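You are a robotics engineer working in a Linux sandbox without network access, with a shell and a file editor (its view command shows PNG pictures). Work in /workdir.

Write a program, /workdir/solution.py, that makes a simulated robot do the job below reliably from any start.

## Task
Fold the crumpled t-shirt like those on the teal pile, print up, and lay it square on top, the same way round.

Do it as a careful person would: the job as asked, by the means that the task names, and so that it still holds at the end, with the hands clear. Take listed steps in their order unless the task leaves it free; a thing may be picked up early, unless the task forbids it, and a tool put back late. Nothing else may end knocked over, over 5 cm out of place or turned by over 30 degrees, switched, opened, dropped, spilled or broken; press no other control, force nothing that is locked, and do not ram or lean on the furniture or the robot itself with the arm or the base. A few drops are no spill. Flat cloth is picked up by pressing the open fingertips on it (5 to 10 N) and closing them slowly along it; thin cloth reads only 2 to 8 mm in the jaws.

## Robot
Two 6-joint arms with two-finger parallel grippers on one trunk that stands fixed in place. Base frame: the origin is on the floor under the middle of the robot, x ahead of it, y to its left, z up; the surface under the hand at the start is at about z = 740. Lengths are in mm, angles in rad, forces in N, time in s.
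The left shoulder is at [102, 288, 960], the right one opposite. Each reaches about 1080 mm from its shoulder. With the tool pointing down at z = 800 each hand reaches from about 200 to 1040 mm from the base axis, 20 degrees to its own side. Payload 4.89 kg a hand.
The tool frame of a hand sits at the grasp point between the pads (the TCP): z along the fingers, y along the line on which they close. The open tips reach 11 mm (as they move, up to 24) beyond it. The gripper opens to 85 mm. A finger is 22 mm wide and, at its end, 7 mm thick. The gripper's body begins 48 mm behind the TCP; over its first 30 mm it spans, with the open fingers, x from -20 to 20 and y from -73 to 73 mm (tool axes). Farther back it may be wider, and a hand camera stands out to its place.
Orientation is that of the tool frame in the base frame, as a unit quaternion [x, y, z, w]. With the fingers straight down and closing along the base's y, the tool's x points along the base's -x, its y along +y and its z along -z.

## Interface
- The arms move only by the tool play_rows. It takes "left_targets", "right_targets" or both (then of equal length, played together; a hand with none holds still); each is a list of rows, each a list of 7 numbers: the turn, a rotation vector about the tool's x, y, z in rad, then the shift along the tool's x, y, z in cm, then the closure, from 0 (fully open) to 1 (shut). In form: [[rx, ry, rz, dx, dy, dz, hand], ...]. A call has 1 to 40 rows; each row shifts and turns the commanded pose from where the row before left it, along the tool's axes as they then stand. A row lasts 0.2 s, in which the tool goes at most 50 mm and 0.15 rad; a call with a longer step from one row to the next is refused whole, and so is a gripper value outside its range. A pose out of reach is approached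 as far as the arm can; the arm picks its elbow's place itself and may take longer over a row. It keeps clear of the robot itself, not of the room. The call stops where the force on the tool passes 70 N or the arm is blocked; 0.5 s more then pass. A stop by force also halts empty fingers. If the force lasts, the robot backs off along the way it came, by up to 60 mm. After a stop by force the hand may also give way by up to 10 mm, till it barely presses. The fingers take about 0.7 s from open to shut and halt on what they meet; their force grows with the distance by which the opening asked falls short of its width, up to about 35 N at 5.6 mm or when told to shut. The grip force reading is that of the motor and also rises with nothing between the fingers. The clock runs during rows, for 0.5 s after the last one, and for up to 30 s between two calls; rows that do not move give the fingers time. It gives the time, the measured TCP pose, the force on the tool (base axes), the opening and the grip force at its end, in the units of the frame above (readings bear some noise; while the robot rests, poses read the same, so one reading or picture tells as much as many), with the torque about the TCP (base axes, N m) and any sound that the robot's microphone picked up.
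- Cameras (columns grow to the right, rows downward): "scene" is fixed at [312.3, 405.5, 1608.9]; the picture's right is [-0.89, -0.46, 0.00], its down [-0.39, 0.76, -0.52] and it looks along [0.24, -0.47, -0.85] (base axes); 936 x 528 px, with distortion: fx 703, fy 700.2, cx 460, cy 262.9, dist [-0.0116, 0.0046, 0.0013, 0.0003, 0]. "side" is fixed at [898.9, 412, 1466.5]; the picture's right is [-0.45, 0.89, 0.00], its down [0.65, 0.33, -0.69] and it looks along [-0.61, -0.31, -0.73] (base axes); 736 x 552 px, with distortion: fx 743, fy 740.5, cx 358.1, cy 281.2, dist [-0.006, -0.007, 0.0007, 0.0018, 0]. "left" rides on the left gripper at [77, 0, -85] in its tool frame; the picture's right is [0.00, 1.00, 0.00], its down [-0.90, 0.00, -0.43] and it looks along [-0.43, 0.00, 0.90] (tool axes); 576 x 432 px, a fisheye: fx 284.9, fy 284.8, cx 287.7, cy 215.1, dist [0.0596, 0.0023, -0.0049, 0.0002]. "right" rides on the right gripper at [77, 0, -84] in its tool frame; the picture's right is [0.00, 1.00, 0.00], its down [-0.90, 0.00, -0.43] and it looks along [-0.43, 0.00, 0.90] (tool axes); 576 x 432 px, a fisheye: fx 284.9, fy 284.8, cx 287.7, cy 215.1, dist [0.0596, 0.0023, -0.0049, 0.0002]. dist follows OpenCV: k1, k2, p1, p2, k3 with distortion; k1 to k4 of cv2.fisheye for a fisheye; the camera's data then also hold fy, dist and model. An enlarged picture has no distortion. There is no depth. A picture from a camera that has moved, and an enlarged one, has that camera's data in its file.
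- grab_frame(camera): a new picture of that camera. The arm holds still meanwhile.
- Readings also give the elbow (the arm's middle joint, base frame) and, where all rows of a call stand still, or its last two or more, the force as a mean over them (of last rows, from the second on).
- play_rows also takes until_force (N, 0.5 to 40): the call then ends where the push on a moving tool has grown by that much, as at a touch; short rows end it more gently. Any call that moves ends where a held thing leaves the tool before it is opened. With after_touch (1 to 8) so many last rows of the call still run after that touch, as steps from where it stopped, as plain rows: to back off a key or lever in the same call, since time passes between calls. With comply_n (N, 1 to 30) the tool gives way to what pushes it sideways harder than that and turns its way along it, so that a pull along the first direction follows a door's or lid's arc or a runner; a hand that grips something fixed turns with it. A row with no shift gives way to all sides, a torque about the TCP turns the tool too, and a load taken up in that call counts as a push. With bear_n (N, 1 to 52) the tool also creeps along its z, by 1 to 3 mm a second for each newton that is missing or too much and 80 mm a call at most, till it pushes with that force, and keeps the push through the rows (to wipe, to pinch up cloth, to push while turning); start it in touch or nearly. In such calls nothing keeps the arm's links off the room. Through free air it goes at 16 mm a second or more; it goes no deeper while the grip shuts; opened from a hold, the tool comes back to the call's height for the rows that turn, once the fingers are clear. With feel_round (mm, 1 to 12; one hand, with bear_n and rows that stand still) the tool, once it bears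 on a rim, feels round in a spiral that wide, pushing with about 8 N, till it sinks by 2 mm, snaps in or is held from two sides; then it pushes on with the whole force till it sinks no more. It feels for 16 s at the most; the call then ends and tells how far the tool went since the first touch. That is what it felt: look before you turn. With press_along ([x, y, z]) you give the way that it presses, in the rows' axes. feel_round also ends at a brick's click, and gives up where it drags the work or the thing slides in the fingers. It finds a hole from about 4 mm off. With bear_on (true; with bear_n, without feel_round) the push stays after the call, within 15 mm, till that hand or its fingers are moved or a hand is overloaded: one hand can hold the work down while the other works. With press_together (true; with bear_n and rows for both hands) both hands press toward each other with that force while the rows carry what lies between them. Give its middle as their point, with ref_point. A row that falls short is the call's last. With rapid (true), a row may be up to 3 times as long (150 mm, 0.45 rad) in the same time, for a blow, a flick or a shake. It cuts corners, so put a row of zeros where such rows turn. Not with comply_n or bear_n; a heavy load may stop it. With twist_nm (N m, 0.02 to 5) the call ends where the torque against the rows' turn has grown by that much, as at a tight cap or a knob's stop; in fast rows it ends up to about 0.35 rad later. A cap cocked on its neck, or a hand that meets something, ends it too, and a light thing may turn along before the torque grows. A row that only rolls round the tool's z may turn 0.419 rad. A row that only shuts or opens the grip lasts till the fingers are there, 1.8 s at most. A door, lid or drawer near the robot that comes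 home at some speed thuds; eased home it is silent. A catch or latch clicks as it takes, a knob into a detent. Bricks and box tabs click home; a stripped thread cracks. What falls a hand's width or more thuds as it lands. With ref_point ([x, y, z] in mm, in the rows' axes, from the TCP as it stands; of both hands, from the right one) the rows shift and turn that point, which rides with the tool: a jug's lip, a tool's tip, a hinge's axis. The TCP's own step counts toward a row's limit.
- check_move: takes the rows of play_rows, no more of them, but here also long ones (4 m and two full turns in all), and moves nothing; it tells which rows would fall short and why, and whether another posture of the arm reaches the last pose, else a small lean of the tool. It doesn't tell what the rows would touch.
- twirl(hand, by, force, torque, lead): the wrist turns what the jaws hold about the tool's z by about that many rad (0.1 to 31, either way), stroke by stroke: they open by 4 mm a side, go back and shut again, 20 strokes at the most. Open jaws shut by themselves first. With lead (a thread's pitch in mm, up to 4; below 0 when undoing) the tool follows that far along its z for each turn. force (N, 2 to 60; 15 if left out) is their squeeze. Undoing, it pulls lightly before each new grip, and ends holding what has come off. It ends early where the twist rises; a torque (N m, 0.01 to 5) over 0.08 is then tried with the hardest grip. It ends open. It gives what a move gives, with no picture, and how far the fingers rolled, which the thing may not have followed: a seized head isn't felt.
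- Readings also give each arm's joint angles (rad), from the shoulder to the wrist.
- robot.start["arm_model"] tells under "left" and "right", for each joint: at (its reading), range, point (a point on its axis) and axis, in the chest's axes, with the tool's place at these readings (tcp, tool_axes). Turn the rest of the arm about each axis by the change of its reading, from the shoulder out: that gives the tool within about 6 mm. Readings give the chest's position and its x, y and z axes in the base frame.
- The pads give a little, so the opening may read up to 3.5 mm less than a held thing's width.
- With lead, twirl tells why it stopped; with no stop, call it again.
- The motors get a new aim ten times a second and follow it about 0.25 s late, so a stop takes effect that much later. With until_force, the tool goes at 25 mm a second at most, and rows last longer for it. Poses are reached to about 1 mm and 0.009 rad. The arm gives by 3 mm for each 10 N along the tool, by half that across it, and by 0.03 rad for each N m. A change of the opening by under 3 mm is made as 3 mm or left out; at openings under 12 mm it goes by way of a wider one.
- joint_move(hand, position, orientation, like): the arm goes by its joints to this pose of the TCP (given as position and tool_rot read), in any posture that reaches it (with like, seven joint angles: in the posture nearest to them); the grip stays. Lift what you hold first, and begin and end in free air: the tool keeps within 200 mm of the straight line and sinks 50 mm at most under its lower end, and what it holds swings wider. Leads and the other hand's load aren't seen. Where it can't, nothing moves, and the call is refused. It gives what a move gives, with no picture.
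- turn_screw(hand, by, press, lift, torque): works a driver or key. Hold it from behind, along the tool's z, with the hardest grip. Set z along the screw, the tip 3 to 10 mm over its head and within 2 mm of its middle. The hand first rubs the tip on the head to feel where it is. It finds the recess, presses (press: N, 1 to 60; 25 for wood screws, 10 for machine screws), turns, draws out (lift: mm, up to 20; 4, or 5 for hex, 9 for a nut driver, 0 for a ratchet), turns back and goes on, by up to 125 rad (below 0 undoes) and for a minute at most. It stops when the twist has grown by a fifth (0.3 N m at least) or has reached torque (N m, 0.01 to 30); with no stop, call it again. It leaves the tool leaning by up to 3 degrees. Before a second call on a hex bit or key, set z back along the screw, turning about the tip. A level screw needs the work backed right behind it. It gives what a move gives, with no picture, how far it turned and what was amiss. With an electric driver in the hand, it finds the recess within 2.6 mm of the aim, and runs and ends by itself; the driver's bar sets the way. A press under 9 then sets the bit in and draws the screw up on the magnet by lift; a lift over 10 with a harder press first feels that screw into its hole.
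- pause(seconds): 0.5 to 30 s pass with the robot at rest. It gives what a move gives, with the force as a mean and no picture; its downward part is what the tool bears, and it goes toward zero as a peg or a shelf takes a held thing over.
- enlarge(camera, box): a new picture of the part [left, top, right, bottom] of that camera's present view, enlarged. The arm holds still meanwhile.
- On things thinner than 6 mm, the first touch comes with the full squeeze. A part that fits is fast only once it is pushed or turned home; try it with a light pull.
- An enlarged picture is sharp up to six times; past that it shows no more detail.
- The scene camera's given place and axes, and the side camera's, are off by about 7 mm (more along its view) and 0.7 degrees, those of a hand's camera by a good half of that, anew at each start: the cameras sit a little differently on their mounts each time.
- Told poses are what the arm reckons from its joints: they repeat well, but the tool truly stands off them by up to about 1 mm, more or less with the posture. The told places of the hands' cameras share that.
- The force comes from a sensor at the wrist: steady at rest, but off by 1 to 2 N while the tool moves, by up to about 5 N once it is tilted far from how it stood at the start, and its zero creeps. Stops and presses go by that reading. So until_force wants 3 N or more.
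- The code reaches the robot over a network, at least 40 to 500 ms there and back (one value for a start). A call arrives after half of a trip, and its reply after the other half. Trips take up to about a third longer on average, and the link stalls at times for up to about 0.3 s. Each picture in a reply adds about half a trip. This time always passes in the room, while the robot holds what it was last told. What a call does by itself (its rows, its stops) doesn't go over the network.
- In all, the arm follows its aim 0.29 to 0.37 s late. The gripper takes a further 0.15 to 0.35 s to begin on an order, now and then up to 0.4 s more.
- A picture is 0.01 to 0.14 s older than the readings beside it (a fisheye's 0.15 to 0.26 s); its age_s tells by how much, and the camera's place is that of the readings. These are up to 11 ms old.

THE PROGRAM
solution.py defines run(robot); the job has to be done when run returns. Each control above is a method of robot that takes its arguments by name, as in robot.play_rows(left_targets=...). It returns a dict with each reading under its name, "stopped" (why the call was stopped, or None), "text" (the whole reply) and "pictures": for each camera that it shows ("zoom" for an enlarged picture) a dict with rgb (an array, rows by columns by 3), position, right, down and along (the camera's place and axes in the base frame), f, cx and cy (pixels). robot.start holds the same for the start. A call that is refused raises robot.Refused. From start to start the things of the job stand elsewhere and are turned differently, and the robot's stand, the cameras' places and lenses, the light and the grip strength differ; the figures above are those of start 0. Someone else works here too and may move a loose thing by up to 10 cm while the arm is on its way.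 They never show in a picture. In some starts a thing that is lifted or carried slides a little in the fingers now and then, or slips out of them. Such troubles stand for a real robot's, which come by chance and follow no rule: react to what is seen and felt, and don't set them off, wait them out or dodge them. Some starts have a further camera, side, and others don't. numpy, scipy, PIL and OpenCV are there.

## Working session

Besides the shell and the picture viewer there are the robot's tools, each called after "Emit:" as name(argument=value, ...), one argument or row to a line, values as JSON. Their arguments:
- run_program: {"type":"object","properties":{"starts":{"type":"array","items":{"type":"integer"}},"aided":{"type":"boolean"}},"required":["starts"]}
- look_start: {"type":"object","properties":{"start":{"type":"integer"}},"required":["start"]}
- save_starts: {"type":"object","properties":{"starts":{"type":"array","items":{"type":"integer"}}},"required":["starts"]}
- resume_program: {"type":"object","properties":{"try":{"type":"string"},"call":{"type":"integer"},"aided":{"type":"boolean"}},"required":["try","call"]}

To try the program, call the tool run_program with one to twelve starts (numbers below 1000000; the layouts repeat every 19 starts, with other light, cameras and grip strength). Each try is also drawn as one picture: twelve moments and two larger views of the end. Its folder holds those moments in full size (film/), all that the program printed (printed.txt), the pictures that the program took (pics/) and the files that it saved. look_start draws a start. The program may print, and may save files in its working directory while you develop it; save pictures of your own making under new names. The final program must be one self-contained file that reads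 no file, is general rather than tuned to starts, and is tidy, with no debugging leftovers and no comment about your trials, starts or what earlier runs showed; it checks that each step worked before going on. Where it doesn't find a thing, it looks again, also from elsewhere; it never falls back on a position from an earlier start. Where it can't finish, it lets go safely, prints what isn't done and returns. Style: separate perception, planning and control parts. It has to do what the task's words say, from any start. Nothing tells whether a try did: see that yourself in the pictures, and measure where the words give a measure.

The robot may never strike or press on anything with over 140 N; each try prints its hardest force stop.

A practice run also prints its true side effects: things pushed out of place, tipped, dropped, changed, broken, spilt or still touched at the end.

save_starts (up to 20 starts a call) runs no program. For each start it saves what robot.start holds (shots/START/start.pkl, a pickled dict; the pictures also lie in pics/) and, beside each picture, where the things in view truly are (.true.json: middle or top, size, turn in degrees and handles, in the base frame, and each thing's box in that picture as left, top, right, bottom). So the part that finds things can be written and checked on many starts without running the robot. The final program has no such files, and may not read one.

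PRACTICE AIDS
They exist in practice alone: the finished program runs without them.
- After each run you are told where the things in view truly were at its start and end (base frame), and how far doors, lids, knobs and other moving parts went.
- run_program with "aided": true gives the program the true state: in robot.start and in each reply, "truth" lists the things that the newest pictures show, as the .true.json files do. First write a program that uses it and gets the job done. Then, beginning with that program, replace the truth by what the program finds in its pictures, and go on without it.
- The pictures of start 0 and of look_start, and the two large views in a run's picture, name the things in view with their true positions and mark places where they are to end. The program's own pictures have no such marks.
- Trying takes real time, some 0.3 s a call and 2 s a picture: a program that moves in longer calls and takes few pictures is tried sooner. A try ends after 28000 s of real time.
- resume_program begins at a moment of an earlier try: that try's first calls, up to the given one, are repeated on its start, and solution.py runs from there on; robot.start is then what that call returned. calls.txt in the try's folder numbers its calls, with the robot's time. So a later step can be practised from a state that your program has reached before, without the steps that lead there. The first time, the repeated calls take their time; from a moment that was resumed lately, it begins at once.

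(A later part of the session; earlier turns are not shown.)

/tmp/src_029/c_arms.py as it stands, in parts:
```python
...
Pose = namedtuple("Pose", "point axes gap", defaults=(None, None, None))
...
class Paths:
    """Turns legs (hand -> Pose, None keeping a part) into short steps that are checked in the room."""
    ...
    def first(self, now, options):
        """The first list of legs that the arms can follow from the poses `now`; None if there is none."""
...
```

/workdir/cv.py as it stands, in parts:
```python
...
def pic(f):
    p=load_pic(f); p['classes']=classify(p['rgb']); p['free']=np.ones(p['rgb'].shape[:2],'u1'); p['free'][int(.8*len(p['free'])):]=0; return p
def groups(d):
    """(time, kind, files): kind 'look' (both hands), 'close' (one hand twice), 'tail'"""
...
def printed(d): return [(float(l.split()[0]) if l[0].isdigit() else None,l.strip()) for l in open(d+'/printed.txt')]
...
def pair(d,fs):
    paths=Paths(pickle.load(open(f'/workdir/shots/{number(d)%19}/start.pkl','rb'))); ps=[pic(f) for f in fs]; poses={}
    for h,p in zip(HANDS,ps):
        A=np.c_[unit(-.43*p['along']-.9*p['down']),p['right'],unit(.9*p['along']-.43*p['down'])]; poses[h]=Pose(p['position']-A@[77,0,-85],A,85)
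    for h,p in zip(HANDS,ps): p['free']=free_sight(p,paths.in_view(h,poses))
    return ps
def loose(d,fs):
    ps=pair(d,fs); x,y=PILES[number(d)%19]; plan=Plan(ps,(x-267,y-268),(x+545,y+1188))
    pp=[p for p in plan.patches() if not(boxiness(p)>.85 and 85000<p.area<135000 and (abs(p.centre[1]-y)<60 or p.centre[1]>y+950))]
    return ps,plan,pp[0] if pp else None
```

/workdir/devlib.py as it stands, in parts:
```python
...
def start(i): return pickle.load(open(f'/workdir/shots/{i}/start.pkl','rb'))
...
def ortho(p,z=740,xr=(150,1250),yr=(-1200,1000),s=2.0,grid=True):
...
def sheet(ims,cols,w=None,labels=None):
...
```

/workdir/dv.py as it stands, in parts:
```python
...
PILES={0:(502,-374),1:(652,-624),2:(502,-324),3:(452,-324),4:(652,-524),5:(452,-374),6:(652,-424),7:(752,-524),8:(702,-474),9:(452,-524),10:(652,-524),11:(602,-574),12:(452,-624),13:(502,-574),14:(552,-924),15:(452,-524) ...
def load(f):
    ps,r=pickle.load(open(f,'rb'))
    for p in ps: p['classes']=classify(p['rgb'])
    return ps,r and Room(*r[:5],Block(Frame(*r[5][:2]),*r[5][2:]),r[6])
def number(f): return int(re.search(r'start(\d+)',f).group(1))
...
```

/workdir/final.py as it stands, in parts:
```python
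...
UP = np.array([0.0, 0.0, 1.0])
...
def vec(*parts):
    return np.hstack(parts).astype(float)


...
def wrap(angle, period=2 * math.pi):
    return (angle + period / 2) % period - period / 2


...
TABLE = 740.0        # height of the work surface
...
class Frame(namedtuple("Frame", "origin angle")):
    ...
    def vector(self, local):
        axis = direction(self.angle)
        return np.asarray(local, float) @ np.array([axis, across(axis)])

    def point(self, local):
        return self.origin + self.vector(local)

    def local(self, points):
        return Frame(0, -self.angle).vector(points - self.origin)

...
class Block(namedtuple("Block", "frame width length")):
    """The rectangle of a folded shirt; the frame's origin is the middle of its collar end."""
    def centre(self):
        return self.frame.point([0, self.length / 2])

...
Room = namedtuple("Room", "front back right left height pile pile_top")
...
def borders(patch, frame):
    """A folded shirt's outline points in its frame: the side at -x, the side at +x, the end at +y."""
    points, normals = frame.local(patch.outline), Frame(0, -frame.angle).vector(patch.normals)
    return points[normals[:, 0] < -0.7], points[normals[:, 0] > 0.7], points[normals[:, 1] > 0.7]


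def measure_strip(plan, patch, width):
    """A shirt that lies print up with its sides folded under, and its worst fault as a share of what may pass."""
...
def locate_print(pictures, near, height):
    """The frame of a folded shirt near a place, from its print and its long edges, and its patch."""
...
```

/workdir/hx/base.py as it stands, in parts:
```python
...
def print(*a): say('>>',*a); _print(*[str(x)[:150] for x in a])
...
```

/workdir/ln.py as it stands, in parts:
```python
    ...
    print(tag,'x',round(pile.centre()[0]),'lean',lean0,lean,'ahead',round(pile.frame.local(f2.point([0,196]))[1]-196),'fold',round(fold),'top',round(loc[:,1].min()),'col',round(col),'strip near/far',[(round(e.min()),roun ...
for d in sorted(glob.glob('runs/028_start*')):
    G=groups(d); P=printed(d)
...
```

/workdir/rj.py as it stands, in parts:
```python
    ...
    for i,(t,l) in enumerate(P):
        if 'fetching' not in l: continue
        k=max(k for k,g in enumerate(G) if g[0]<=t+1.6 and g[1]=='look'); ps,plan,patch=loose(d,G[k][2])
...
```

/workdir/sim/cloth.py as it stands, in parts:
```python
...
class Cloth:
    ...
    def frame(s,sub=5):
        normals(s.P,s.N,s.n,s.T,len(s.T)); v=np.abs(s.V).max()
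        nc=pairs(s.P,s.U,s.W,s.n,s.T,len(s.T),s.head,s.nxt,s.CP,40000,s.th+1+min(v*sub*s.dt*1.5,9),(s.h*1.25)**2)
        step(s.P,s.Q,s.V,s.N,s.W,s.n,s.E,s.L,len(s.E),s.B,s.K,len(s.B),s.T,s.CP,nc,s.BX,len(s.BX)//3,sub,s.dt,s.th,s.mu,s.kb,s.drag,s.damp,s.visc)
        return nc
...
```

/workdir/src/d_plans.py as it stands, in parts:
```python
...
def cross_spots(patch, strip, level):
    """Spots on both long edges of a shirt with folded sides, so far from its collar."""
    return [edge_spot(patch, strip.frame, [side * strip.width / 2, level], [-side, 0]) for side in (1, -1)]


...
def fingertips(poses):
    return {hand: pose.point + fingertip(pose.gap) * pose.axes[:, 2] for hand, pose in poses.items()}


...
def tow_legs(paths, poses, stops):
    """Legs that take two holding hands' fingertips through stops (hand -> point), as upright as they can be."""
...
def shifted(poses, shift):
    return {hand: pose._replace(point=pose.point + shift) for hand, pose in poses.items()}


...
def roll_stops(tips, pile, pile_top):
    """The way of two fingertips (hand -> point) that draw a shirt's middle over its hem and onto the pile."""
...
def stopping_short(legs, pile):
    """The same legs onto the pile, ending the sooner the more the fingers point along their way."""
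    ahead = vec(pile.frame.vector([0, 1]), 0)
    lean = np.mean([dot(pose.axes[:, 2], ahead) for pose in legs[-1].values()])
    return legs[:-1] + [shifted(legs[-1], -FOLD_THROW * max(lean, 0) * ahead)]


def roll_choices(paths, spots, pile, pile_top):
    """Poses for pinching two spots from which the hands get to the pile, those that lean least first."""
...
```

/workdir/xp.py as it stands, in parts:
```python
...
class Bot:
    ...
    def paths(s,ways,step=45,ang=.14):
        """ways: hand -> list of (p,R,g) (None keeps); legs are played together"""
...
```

View /workdir/v/fin29.png

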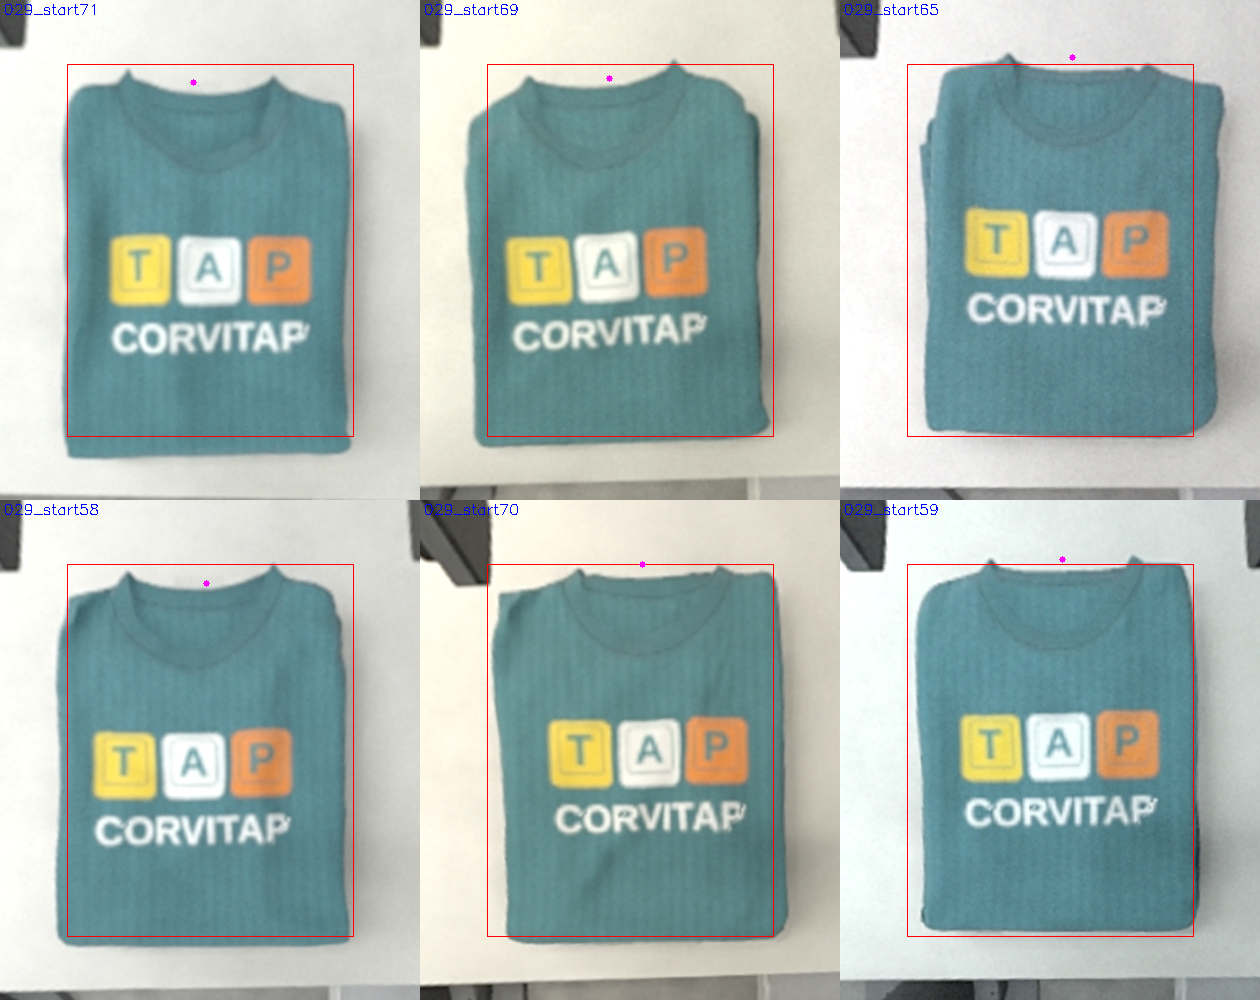

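View /workdir/v/a.png

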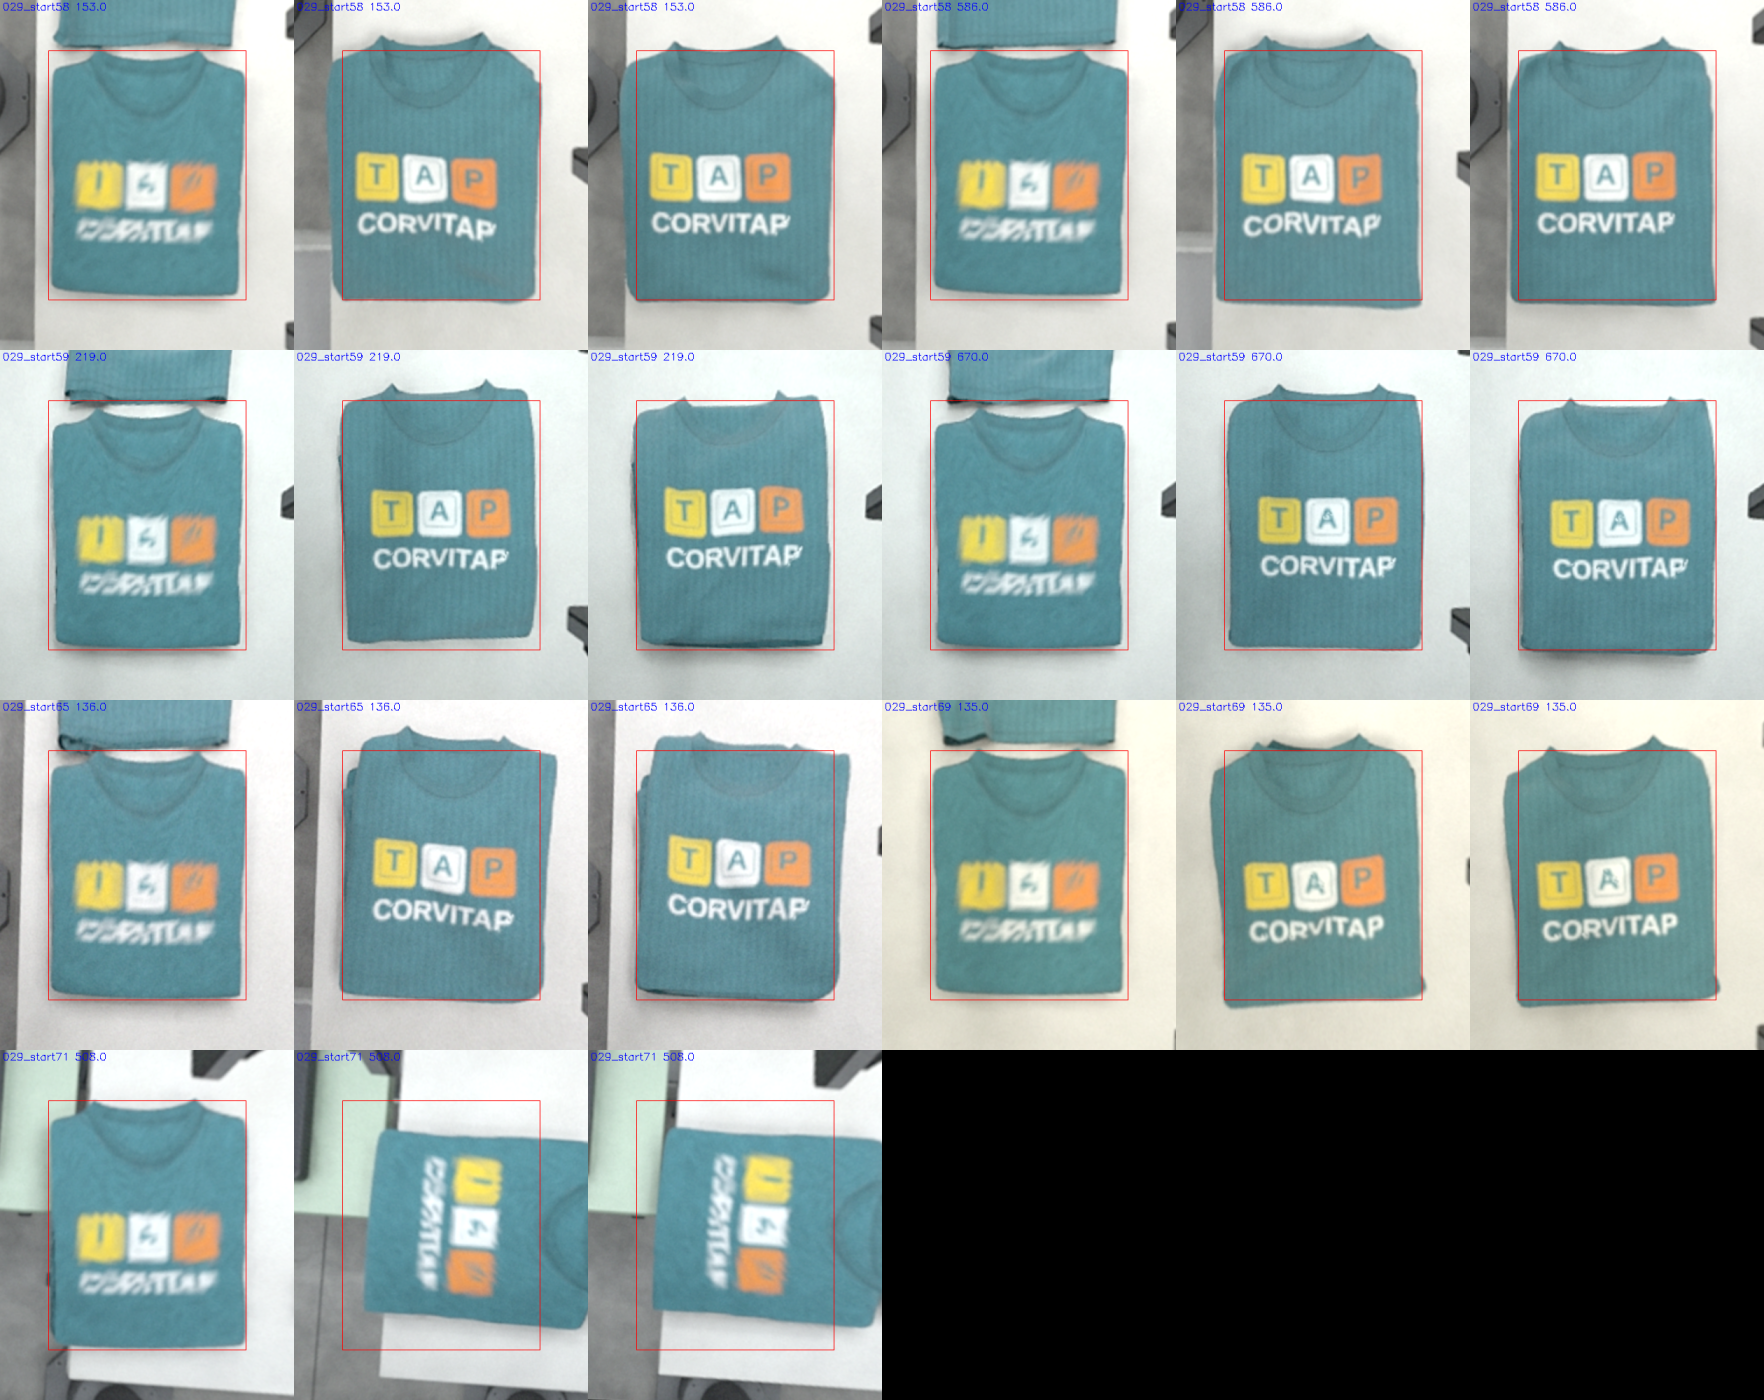

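```bash
cd /workdir; export OMP_NUM_THREADS=1; sed -e "s#sorted(glob.glob('runs/028_start\*'))#['runs/029_start'+n for n in ('58','59','65','69')]#; s/274/266/; /^for d in sorted(glob.glob('runs\/02\[67/,\$d" ln.py > ln2.py; timeout 250 python3 ln2.py 2>&1 | cut -c1-170; sed -n '55,135p' runs/029_start70/calls.txt | cut -c1-200
```

```text
58 x 566 lean [0.0, 0.0] [0.3, -0.15] ahead -12 fold 358 top -19 col 20 strip near/far [(-141, 140), (-138, 144), (-133, 132)]
58 x 567 lean [0.0, 0.0] [0.3, -0.15] ahead -12 fold 363 top -18 col 23 strip near/far [(-138, 135), (-139, 140), (-137, 133)]
59 x 546 lean [-0.0, 0.0] [0.3, 0.01] ahead -36 fold 346 top -19 col 8 strip near/far [(-134, 128), (-129, 135), (-128, 117)]
59 x 545 lean [-0.0, 0.0] [0.3, 0.01] ahead -23 fold 357 top -11 col 6 strip near/far [(-131, 128), (-130, 132), (-125, 121)]
65 x 631 lean [0.0, -0.0] [0.56, 0.0] ahead -33 fold 354 top -29 col 12 strip near/far [(-138, 132), (-132, 135), (-132, 127)]
69 x 524 lean [0.0, -0.0] [0.3, -0.15] ahead -6 fold 360 top -21 col 16 strip near/far [(-141, 135), (-134, 140), (-138, 129)]
55 104.7 s grab_frame
56 104.9 s grab_frame
57 108.2 s play_rows
58 109.3 s play_rows
59 113.7 s play_rows
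60 115.8 s play_rows
61 117.7 s play_rows
62 119.3 s pause
63 122.6 s play_rows
64 126.5 s play_rows
65 128.2 s play_rows
66 130.4 s play_rows
67 133.2 s play_rows
68 133.2 s grab_frame
69 133.4 s grab_frame
70 135.6 s play_rows
71 135.7 s grab_frame
72 137.8 s play_rows
73 137.9 s grab_frame
74 140.5 s play_rows
75 141.6 s play_rows
76 145.0 s play_rows
77 147.9 s play_rows
78 149.4 s play_rows
79 151.9 s play_rows
80 152.0 s grab_frame
81 154.1 s play_rows
82 154.2 s grab_frame
83 156.6 s play_rows
84 158.4 s play_rows
85 161.8 s play_rows
86 165.2 s play_rows
87 169.8 s play_rows
88 171.3 s play_rows
89 173.4 s play_rows
90 173.5 s grab_frame
91 174.7 s play_rows
92 174.8 s grab_frame
93 180.0 s play_rows
94 181.2 s play_rows
95 188.9 s play_rows
96 191.5 s play_rows
97 193.3 s play_rows
98 194.2 s play_rows
99 199.3 s play_rows
100 200.6 s play_rows
101 202.2 s pause
102 203.8 s play_rows
103 204.7 s play_rows
104 206.7 s play_rows
105 206.8 s grab_frame
106 206.9 s grab_frame
107 208.8 s play_rows
108 209.9 s play_rows
109 218.1 s play_rows
110 220.5 s play_rows
111 223.2 s play_rows
112 225.8 s play_rows
113 227.3 s play_rows
114 228.7 s play_rows
115 230.2 s play_rows
116 230.3 s grab_frame
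117 231.7 s play_rows
118 231.8 s grab_frame
119 234.1 s play_rows
120 235.1 s play_rows
121 238.5 s play_rows
122 242.0 s play_rows
123 246.6 s play_rows
124 248.1 s play_rows
125 250.8 s play_rows
126 252.8 s play_rows
127 256.2 s play_rows
128 259.1 s play_rows
129 260.9 s play_rows
130 263.8 s play_rows
131 263.9 s grab_frame
132 266.0 s play_rows
133 266.1 s grab_frame
134 267.7 s play_rows
135 267.8 s grab_frame
```

View /workdir/runs/029_start70/film.png

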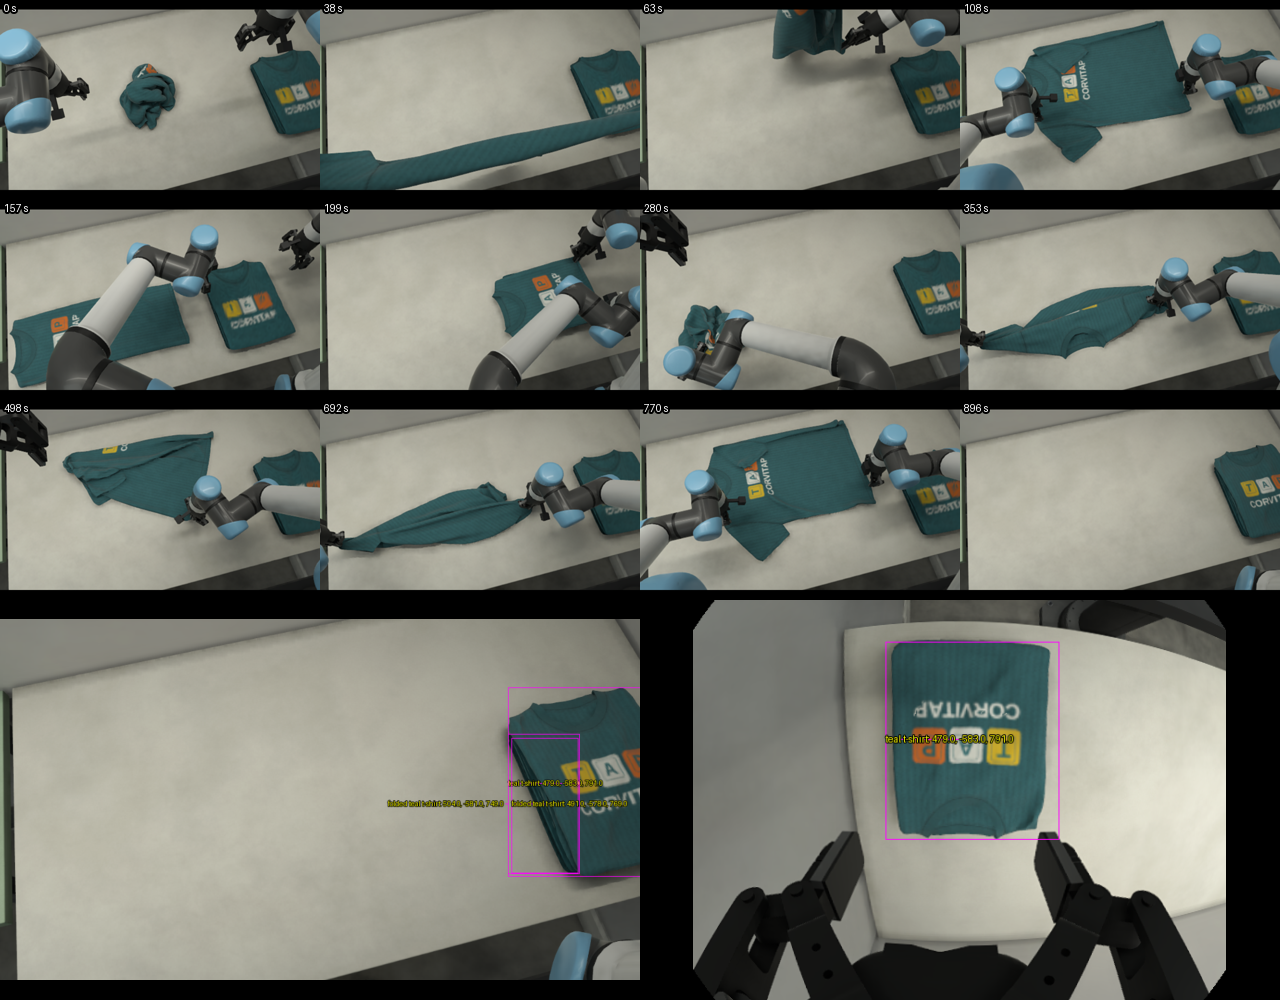

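```bash
cd /workdir; export OMP_NUM_THREADS=1; cat > ln3.py <<'E'
from cv import *
def report(tag,d,strip,patch,pile,f2,p2):
    x,y=PILES[number(d)%19]; paths=Paths(pickle.load(open(f'/workdir/shots/{number(d)%19}/start.pkl','rb'))); paths.room=Room(x-255,x+545,y-268,y+1188,TABLE,pile,771)
    ch=roll_choices(paths,cross_spots(patch,strip,381),pile,771)
    legs=tow_legs(paths,ch[0],roll_stops(fingertips(ch[0]),pile,771)); a=pile.frame.vector([0,1]); far=np.sign(pile.frame.vector([1,0])[0])
    lean=np.array([p.axes[:2,2] for p in legs[-1].values()])
    now={h:p._replace(gap=30.) for h,p in stopping_short(legs,pile)[-1].items()}; A=vec(a,0)
    wipes=[bool(paths.first(now,[[shifted(now,w*A-6*UP),{h:Pose(p.point+w*A+70*UP-b*p.axes[:,2]) for h,p in now.items()}]])) for w in (40,20,0) for b in (0,40)]
    s0=pile.frame.local(strip.frame.point([0,0]))[0]*far; s1=pile.frame.local(strip.frame.point([0,strip.length]))[0]*far
    out=f'{tag} x{pile.centre()[0]:.0f} along {(lean@a).round(2)} out {lean[:,0].round(2)} strip {s0:.0f} {s1:.0f} gap {-pile.frame.local(strip.frame.point([0,strip.length]))[1]:.0f} wipes {"".join("01"[w] for w in wipes)}'
    if f2:
        o=pile.frame.local(p2.outline); e=borders(p2,f2)[2]; fold=np.median(pile.frame.local(f2.point(e))[:,1])
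        ends=[o[(o[:,1]>a)&(o[:,1]<b),0]*far for a,b in ((30,70),(150,200),(280,320))]
        out+=f' ahead {pile.frame.local(f2.point([0,196]))[1]-196:.0f} fold {fold:.0f} mid {[round((e.min()+e.max())/2) for e in ends]} w {[round(np.ptp(e)) for e in ends]}'
    print(out,flush=True)
for d in sys.argv[1:]:
    G=groups(d); P=printed(d)
    for i,(t,l) in enumerate(P):
        if 'fetching' not in l: continue
        k=max(k for k,g in enumerate(G) if g[0]<=t+1.6 and g[1]=='look'); ps,plan,patch=loose(d,G[k][2]); strip,flaw=measure_strip(plan,patch,270)
        C=[g for g in G[k+1:] if g[1]=='close'][:5]; near=strip.frame.point([0,strip.length+200])
        for j in (2,3,1):
            fr,pa=locate_print([pic(f) for f in C[j][2]],near,766)
            if abs(wrap(fr.angle-strip.frame.angle))<.3: break
        res=(None,None) if 'cannot' in P[i+1][1] else locate_print([pic(f) for f in C[j+1][2]],near,786)
        report(d[5:8]+' '+d[-2:],d,strip,patch,Block(fr,282,355),*res)
E
(timeout 500 python3 ln3.py runs/028_start* > /tmp/a.txt 2>&1 &  timeout 500 python3 ln3.py runs/029_start* > /tmp/b.txt 2>&1; wait); cat /tmp/a.txt /tmp/b.txt; cat src/c_arms.py | sed -n '60,175p'
```

```text
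028 57 x553 along [0.3 0. ] out [0.29 0.15] strip 0 0 gap 31 wipes 111111 ahead -16 fold 367 mid [-6, -5, -8] w [294, 301, 298]
028 60 x525 along [0.3 0. ] out [0. 0.] strip 4 12 gap 8 wipes 111111 ahead -13 fold 369 mid [4, 6, 9] w [309, 298, 294]
028 63 x576 along [ 0.43 -0.15] out [0.29 0.  ] strip -1 4 gap 22 wipes 111111 ahead -7 fold 366 mid [6, 8, 1] w [297, 309, 305]
028 63 x575 along [0.43 0.  ] out [0.14 0.  ] strip 4 5 gap 20 wipes 111111 ahead -7 fold 365 mid [-7, 1, -1] w [297, 311, 300]
028 63 x568 along [0.43 0.  ] out [0.14 0.  ] strip 4 7 gap 23 wipes 111111 ahead -7 fold 365 mid [5, 2, -1] w [296, 309, 308]
028 64 x679 along [ 0.15 -0.15] out [ 0.15 -0.15] strip 3 4 gap 22 wipes 111111 ahead -10 fold 369 mid [6, 8, 4] w [297, 292, 282]
028 68 x534 along [ 0.15 -0.15] out [ 0.15 -0.15] strip 12 2 gap 30 wipes 001010 ahead -26 fold 357 mid [-9, -5, -5] w [289, 288, 288]
028 73 x657 along [0.01 0.44] out [0.15 0.29] strip 8 -0 gap 25 wipes 111111 ahead 3 fold 367 mid [-5, 0, -5] w [294, 304, 293]
028 73 x658 along [0.01 0.44] out [0.15 0.29] strip 10 -0 gap 25 wipes 111111 ahead 2 fold 369 mid [6, -4, -10] w [300, 295, 291]
029 58 x566 along [ 0.3  -0.15] out [ 0.   -0.15] strip 7 3 gap 21 wipes 111111 ahead -12 fold 358 mid [-12, -12, -11] w [308, 300, 291]
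029 58 x567 along [ 0.3  -0.15] out [ 0.   -0.15] strip 3 2 gap 19 wipes 111111 ahead -12 fold 363 mid [-9, -7, -8] w [288, 291, 291]
029 59 x546 along [0.3  0.01] out [0.   0.15] strip 23 10 gap 25 wipes 111111 ahead -36 fold 346 mid [-7, -4, -2] w [277, 277, 270]
029 59 x545 along [0.3  0.01] out [0.   0.15] strip 13 6 gap 25 wipes 111111 ahead -23 fold 357 mid [2, 4, 3] w [276, 279, 273]
029 65 x631 along [0.56 0.  ] out [0.28 0.15] strip 7 7 gap 23 wipes 111111 ahead -33 fold 354 mid [11, 7, 4] w [304, 292, 292]
029 69 x524 along [ 0.3  -0.15] out [ 0.   -0.15] strip 10 5 gap 22 wipes 111111 ahead -6 fold 360 mid [-13, -10, -1] w [294, 294, 283]
029 70 x522 along [0.28 0.02] out [ 0.15 -0.15] strip -104 -18 gap 28 wipes 000000
029 70 x512 along [0.28 0.01] out [ 0.15 -0.15] strip -73 -8 gap 29 wipes 000000 ahead -32 fold 353 mid [-9, 1, 14] w [289, 289, 285]
029 71 x535 along [0.   0.15] out [0.15 0.  ] strip -10 0 gap 5 wipes 111111 ahead -7 fold 373 mid [6, 8, 6] w [287, 288, 284]
                   & (span < self.upper + self.fore - 6) & (span > 175) & (np.sin(swing) > 0.25))
        upper = self.upper * (np.sin(lift)[..., None] * outward + np.cos(lift)[..., None] * UP)
        inward = -self.side * self.offset * sideways
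        chain = ([inward + upper * t for t in (0.1, 0.4, 0.7, 1)] + [upper + inward / 2]
                 + [upper + (end - upper) * t for t in (0, 0.2, 0.4, 0.6, 0.8, 1)] + [end + inward])
        hand = point[..., None, :] + self.HAND_SPHERES[:, :3] @ np.swapaxes(axes, -1, -2)
        return joints, np.concatenate([self.base + np.stack(chain, -2), hand], -2), reached

    def lean(self, points, axes):
        """The orientations, leant outward just as far as reaching the points needs."""
        angles = np.linspace(0, 1.7, 35)
        hinge = unit(np.cross(points - self.base, UP))
        leant = rotation(hinge[:, None] * angles[:, None]) @ axes[:, None]
        slacks = np.maximum.accumulate(self.slack(points[:, None], leant), axis=1)
        needed = [np.interp(20, row[:row.argmax() + 1], angles[:row.argmax() + 1]) for row in slacks]
        return rotation(hinge * np.array(needed)[:, None]) @ axes


class Paths:
    """Turns legs (hand -> Pose, None keeping a part) into short steps that are checked in the room."""

    def __init__(self, start):
        self.arms = {hand: Arm(start, hand) for hand in HANDS}
        self.room = None
        self.doubt = WALL_DOUBT

    def clearance(self, spheres):
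        """The least distance of an arm from the table, the pile and the walls."""
        room, (x, y, z) = self.room, np.moveaxis(spheres, -1, 0)
        if room is None:
            return np.full(x.shape[:-1], np.inf)
        from_pile = np.maximum(room.pile.distance(spheres[..., :2]), z - room.pile_top)
        from_walls = np.minimum(room.back - x, y - room.right) - self.doubt
        gaps = np.minimum.reduce([z - room.height, from_walls, from_pile])
        return (gaps - Arm.RADII).min(-1)

    def feasible(self, hand, point, axes):
        joints, spheres, reached = self.arms[hand].solve(point, axes)
        return joints, reached & (self.clearance(spheres) > 8)

    def exact(self, ways):
        """Those of the ways (lists of legs) for which no hand has to lean."""
        return (way for way in ways
                if all(self.arms[hand].slack(pose.point, pose.axes) > 20 for leg in way for hand, pose in leg.items()))

    def in_view(self, hand, poses):
        """Chains of spheres round what a hand's camera sees of the robot: its fingers and the other arm."""
        own, other = poses[hand], poses[OTHER[hand]]
        fingers = [np.c_[own.point + np.array([[0, side * 47, 9], [0, side * 56, -30]]) @ own.axes.T, [13, 16]]
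                   for side in (1, -1)]
        arm = np.c_[self.arms[OTHER[hand]].solve(other.point, other.axes)[1], Arm.RADII]
        return fingers + [np.vstack([arm[:12], arm[:11:-1], vec(other.point, 45)])]

    def first(self, now, options):
        """The first list of legs that the arms can follow from the poses `now`; None if there is none."""
        for legs in options:
            try:
                self.tracks(now, legs)
                return legs
            except Trouble:
                continue
        return None

    def tracks(self, now, legs):
        """Close-set poses for both hands from their poses `now` through the legs."""
        dense = {hand: [[part] for part in now[hand]] for hand in HANDS}
        for leg in legs:
            moves = {}
            for hand in HANDS:
                first = Pose(*(parts[-1] for parts in dense[hand]))
                last = Pose(*(a if b is None else b for a, b in zip(first, leg.get(hand, Pose()))))
                moves[hand] = first, last, turn_between(first.axes, last.axes)
            count = int(max(max(norm(b.point - a.point) / 15, norm(turn) / 0.05)
                            for a, b, turn in moves.values())) + 1
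            share = np.arange(1, count + 1)[:, None] / count
            for hand, (first, last, turn) in moves.items():
                dense[hand][0].extend(first.point + (last.point - first.point) * share)
                dense[hand][1].extend(first.axes @ rotation(turn * share))
                dense[hand][2].extend([last.gap] * count)
        tracks = {}
        for hand, parts in dense.items():
            points, axes, gaps = map(np.array, parts)
            if np.ptp(points, axis=0).any():
                axes[1:] = self.arms[hand].lean(points[1:], axes[1:])
            tracks[hand] = Pose(points, axes, gaps)
        self.check(tracks)
        return tracks

    def check(self, tracks):
        """A path may leave a tight spot, but it may not enter one."""
        spheres = {}
        for hand, track in tracks.items():
            joints, spheres[hand], reached = self.arms[hand].solve(track.point, track.axes)
            if (~reached[1:] & reached[:-1]).any() or abs(np.diff(joints, axis=0)).max() > 1:
                raise Trouble(f"the {hand} hand cannot reach that far")
            clear = self.clearance(spheres[hand])
            if clear.min() < min(5, clear[0] - 3):
                raise Trouble(f"the {hand} arm would touch the room")
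        apart = norm(spheres["left"][:, :, None] - spheres["right"][:, None]) - Arm.RADII[:, None] - Arm.RADII
        if apart.min() < min(30, apart[0].min() - 3):
            raise Trouble("the arms would meet")

    @staticmethod
    def thin(tracks, step):
        """The tracks in even rows of at most `step` mm."""
        turns = {hand: turn_between(t.axes[:-1], t.axes[1:]) for hand, t in tracks.items()}
        cost = np.max([np.maximum(norm(np.diff(t.point, axis=0)) / step, norm(turns[hand]) / (0.0029 * step))
                       for hand, t in tracks.items()], axis=0)
        total = np.r_[0, np.cumsum(cost + 1e-6)]
        marks = np.interp(np.linspace(0, total[-1], math.ceil(total[-1]) + 1), total, np.arange(len(total)))
        index = np.minimum(marks.astype(int), len(cost) - 1)
        share = (marks - index)[:, None]
        return {hand: Pose(t.point[index] * (1 - share) + t.point[index + 1] * share,
                           t.axes[index] @ rotation(turns[hand][index] * share), t.gap[index + 1])
                for hand, t in tracks.items()}
```

```bash
cd /workdir; export OMP_NUM_THREADS=1; cat > /tmp/p70.py <<'E'
import sys; sys.path.insert(0,'/workdir')
from cv import *
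d='runs/029_start70'; G=groups(d); ims=[]
for t,k,fs in G:
    if (130<t<210 or 790<t<865):
        p=pic(fs[-1]); im=ortho(p,760,(230,830),(-700,720),2.,False); im=(255*np.clip(im/np.percentile(im,97),0,1)**.7).astype('u1')
        cv2.putText(im,f'{t} {k}',(3,14),0,.5,(255,0,0),1); ims.append(im)
        if k=='look':
            ps,plan,patch=loose(d,fs); s,f=measure_strip(plan,patch,266); print(t,s and (s.frame.origin.round(),round(s.frame.angle,3),round(s.width),round(s.length)),f)
cv2.imwrite('v/a.png',sheet(ims,2))
E
python3 /tmp/p70.py
```

```text
133.2 (array([515., 596.]), np.float64(-3.123), 265, 680) 0.5061905644048538
206.8 (array([507., -88.]), np.float64(-3.07), 298, 392) 9.44647472962186
795.1 (array([515., 599.]), np.float64(3.151), 265, 681) 0.5983562787673244
```

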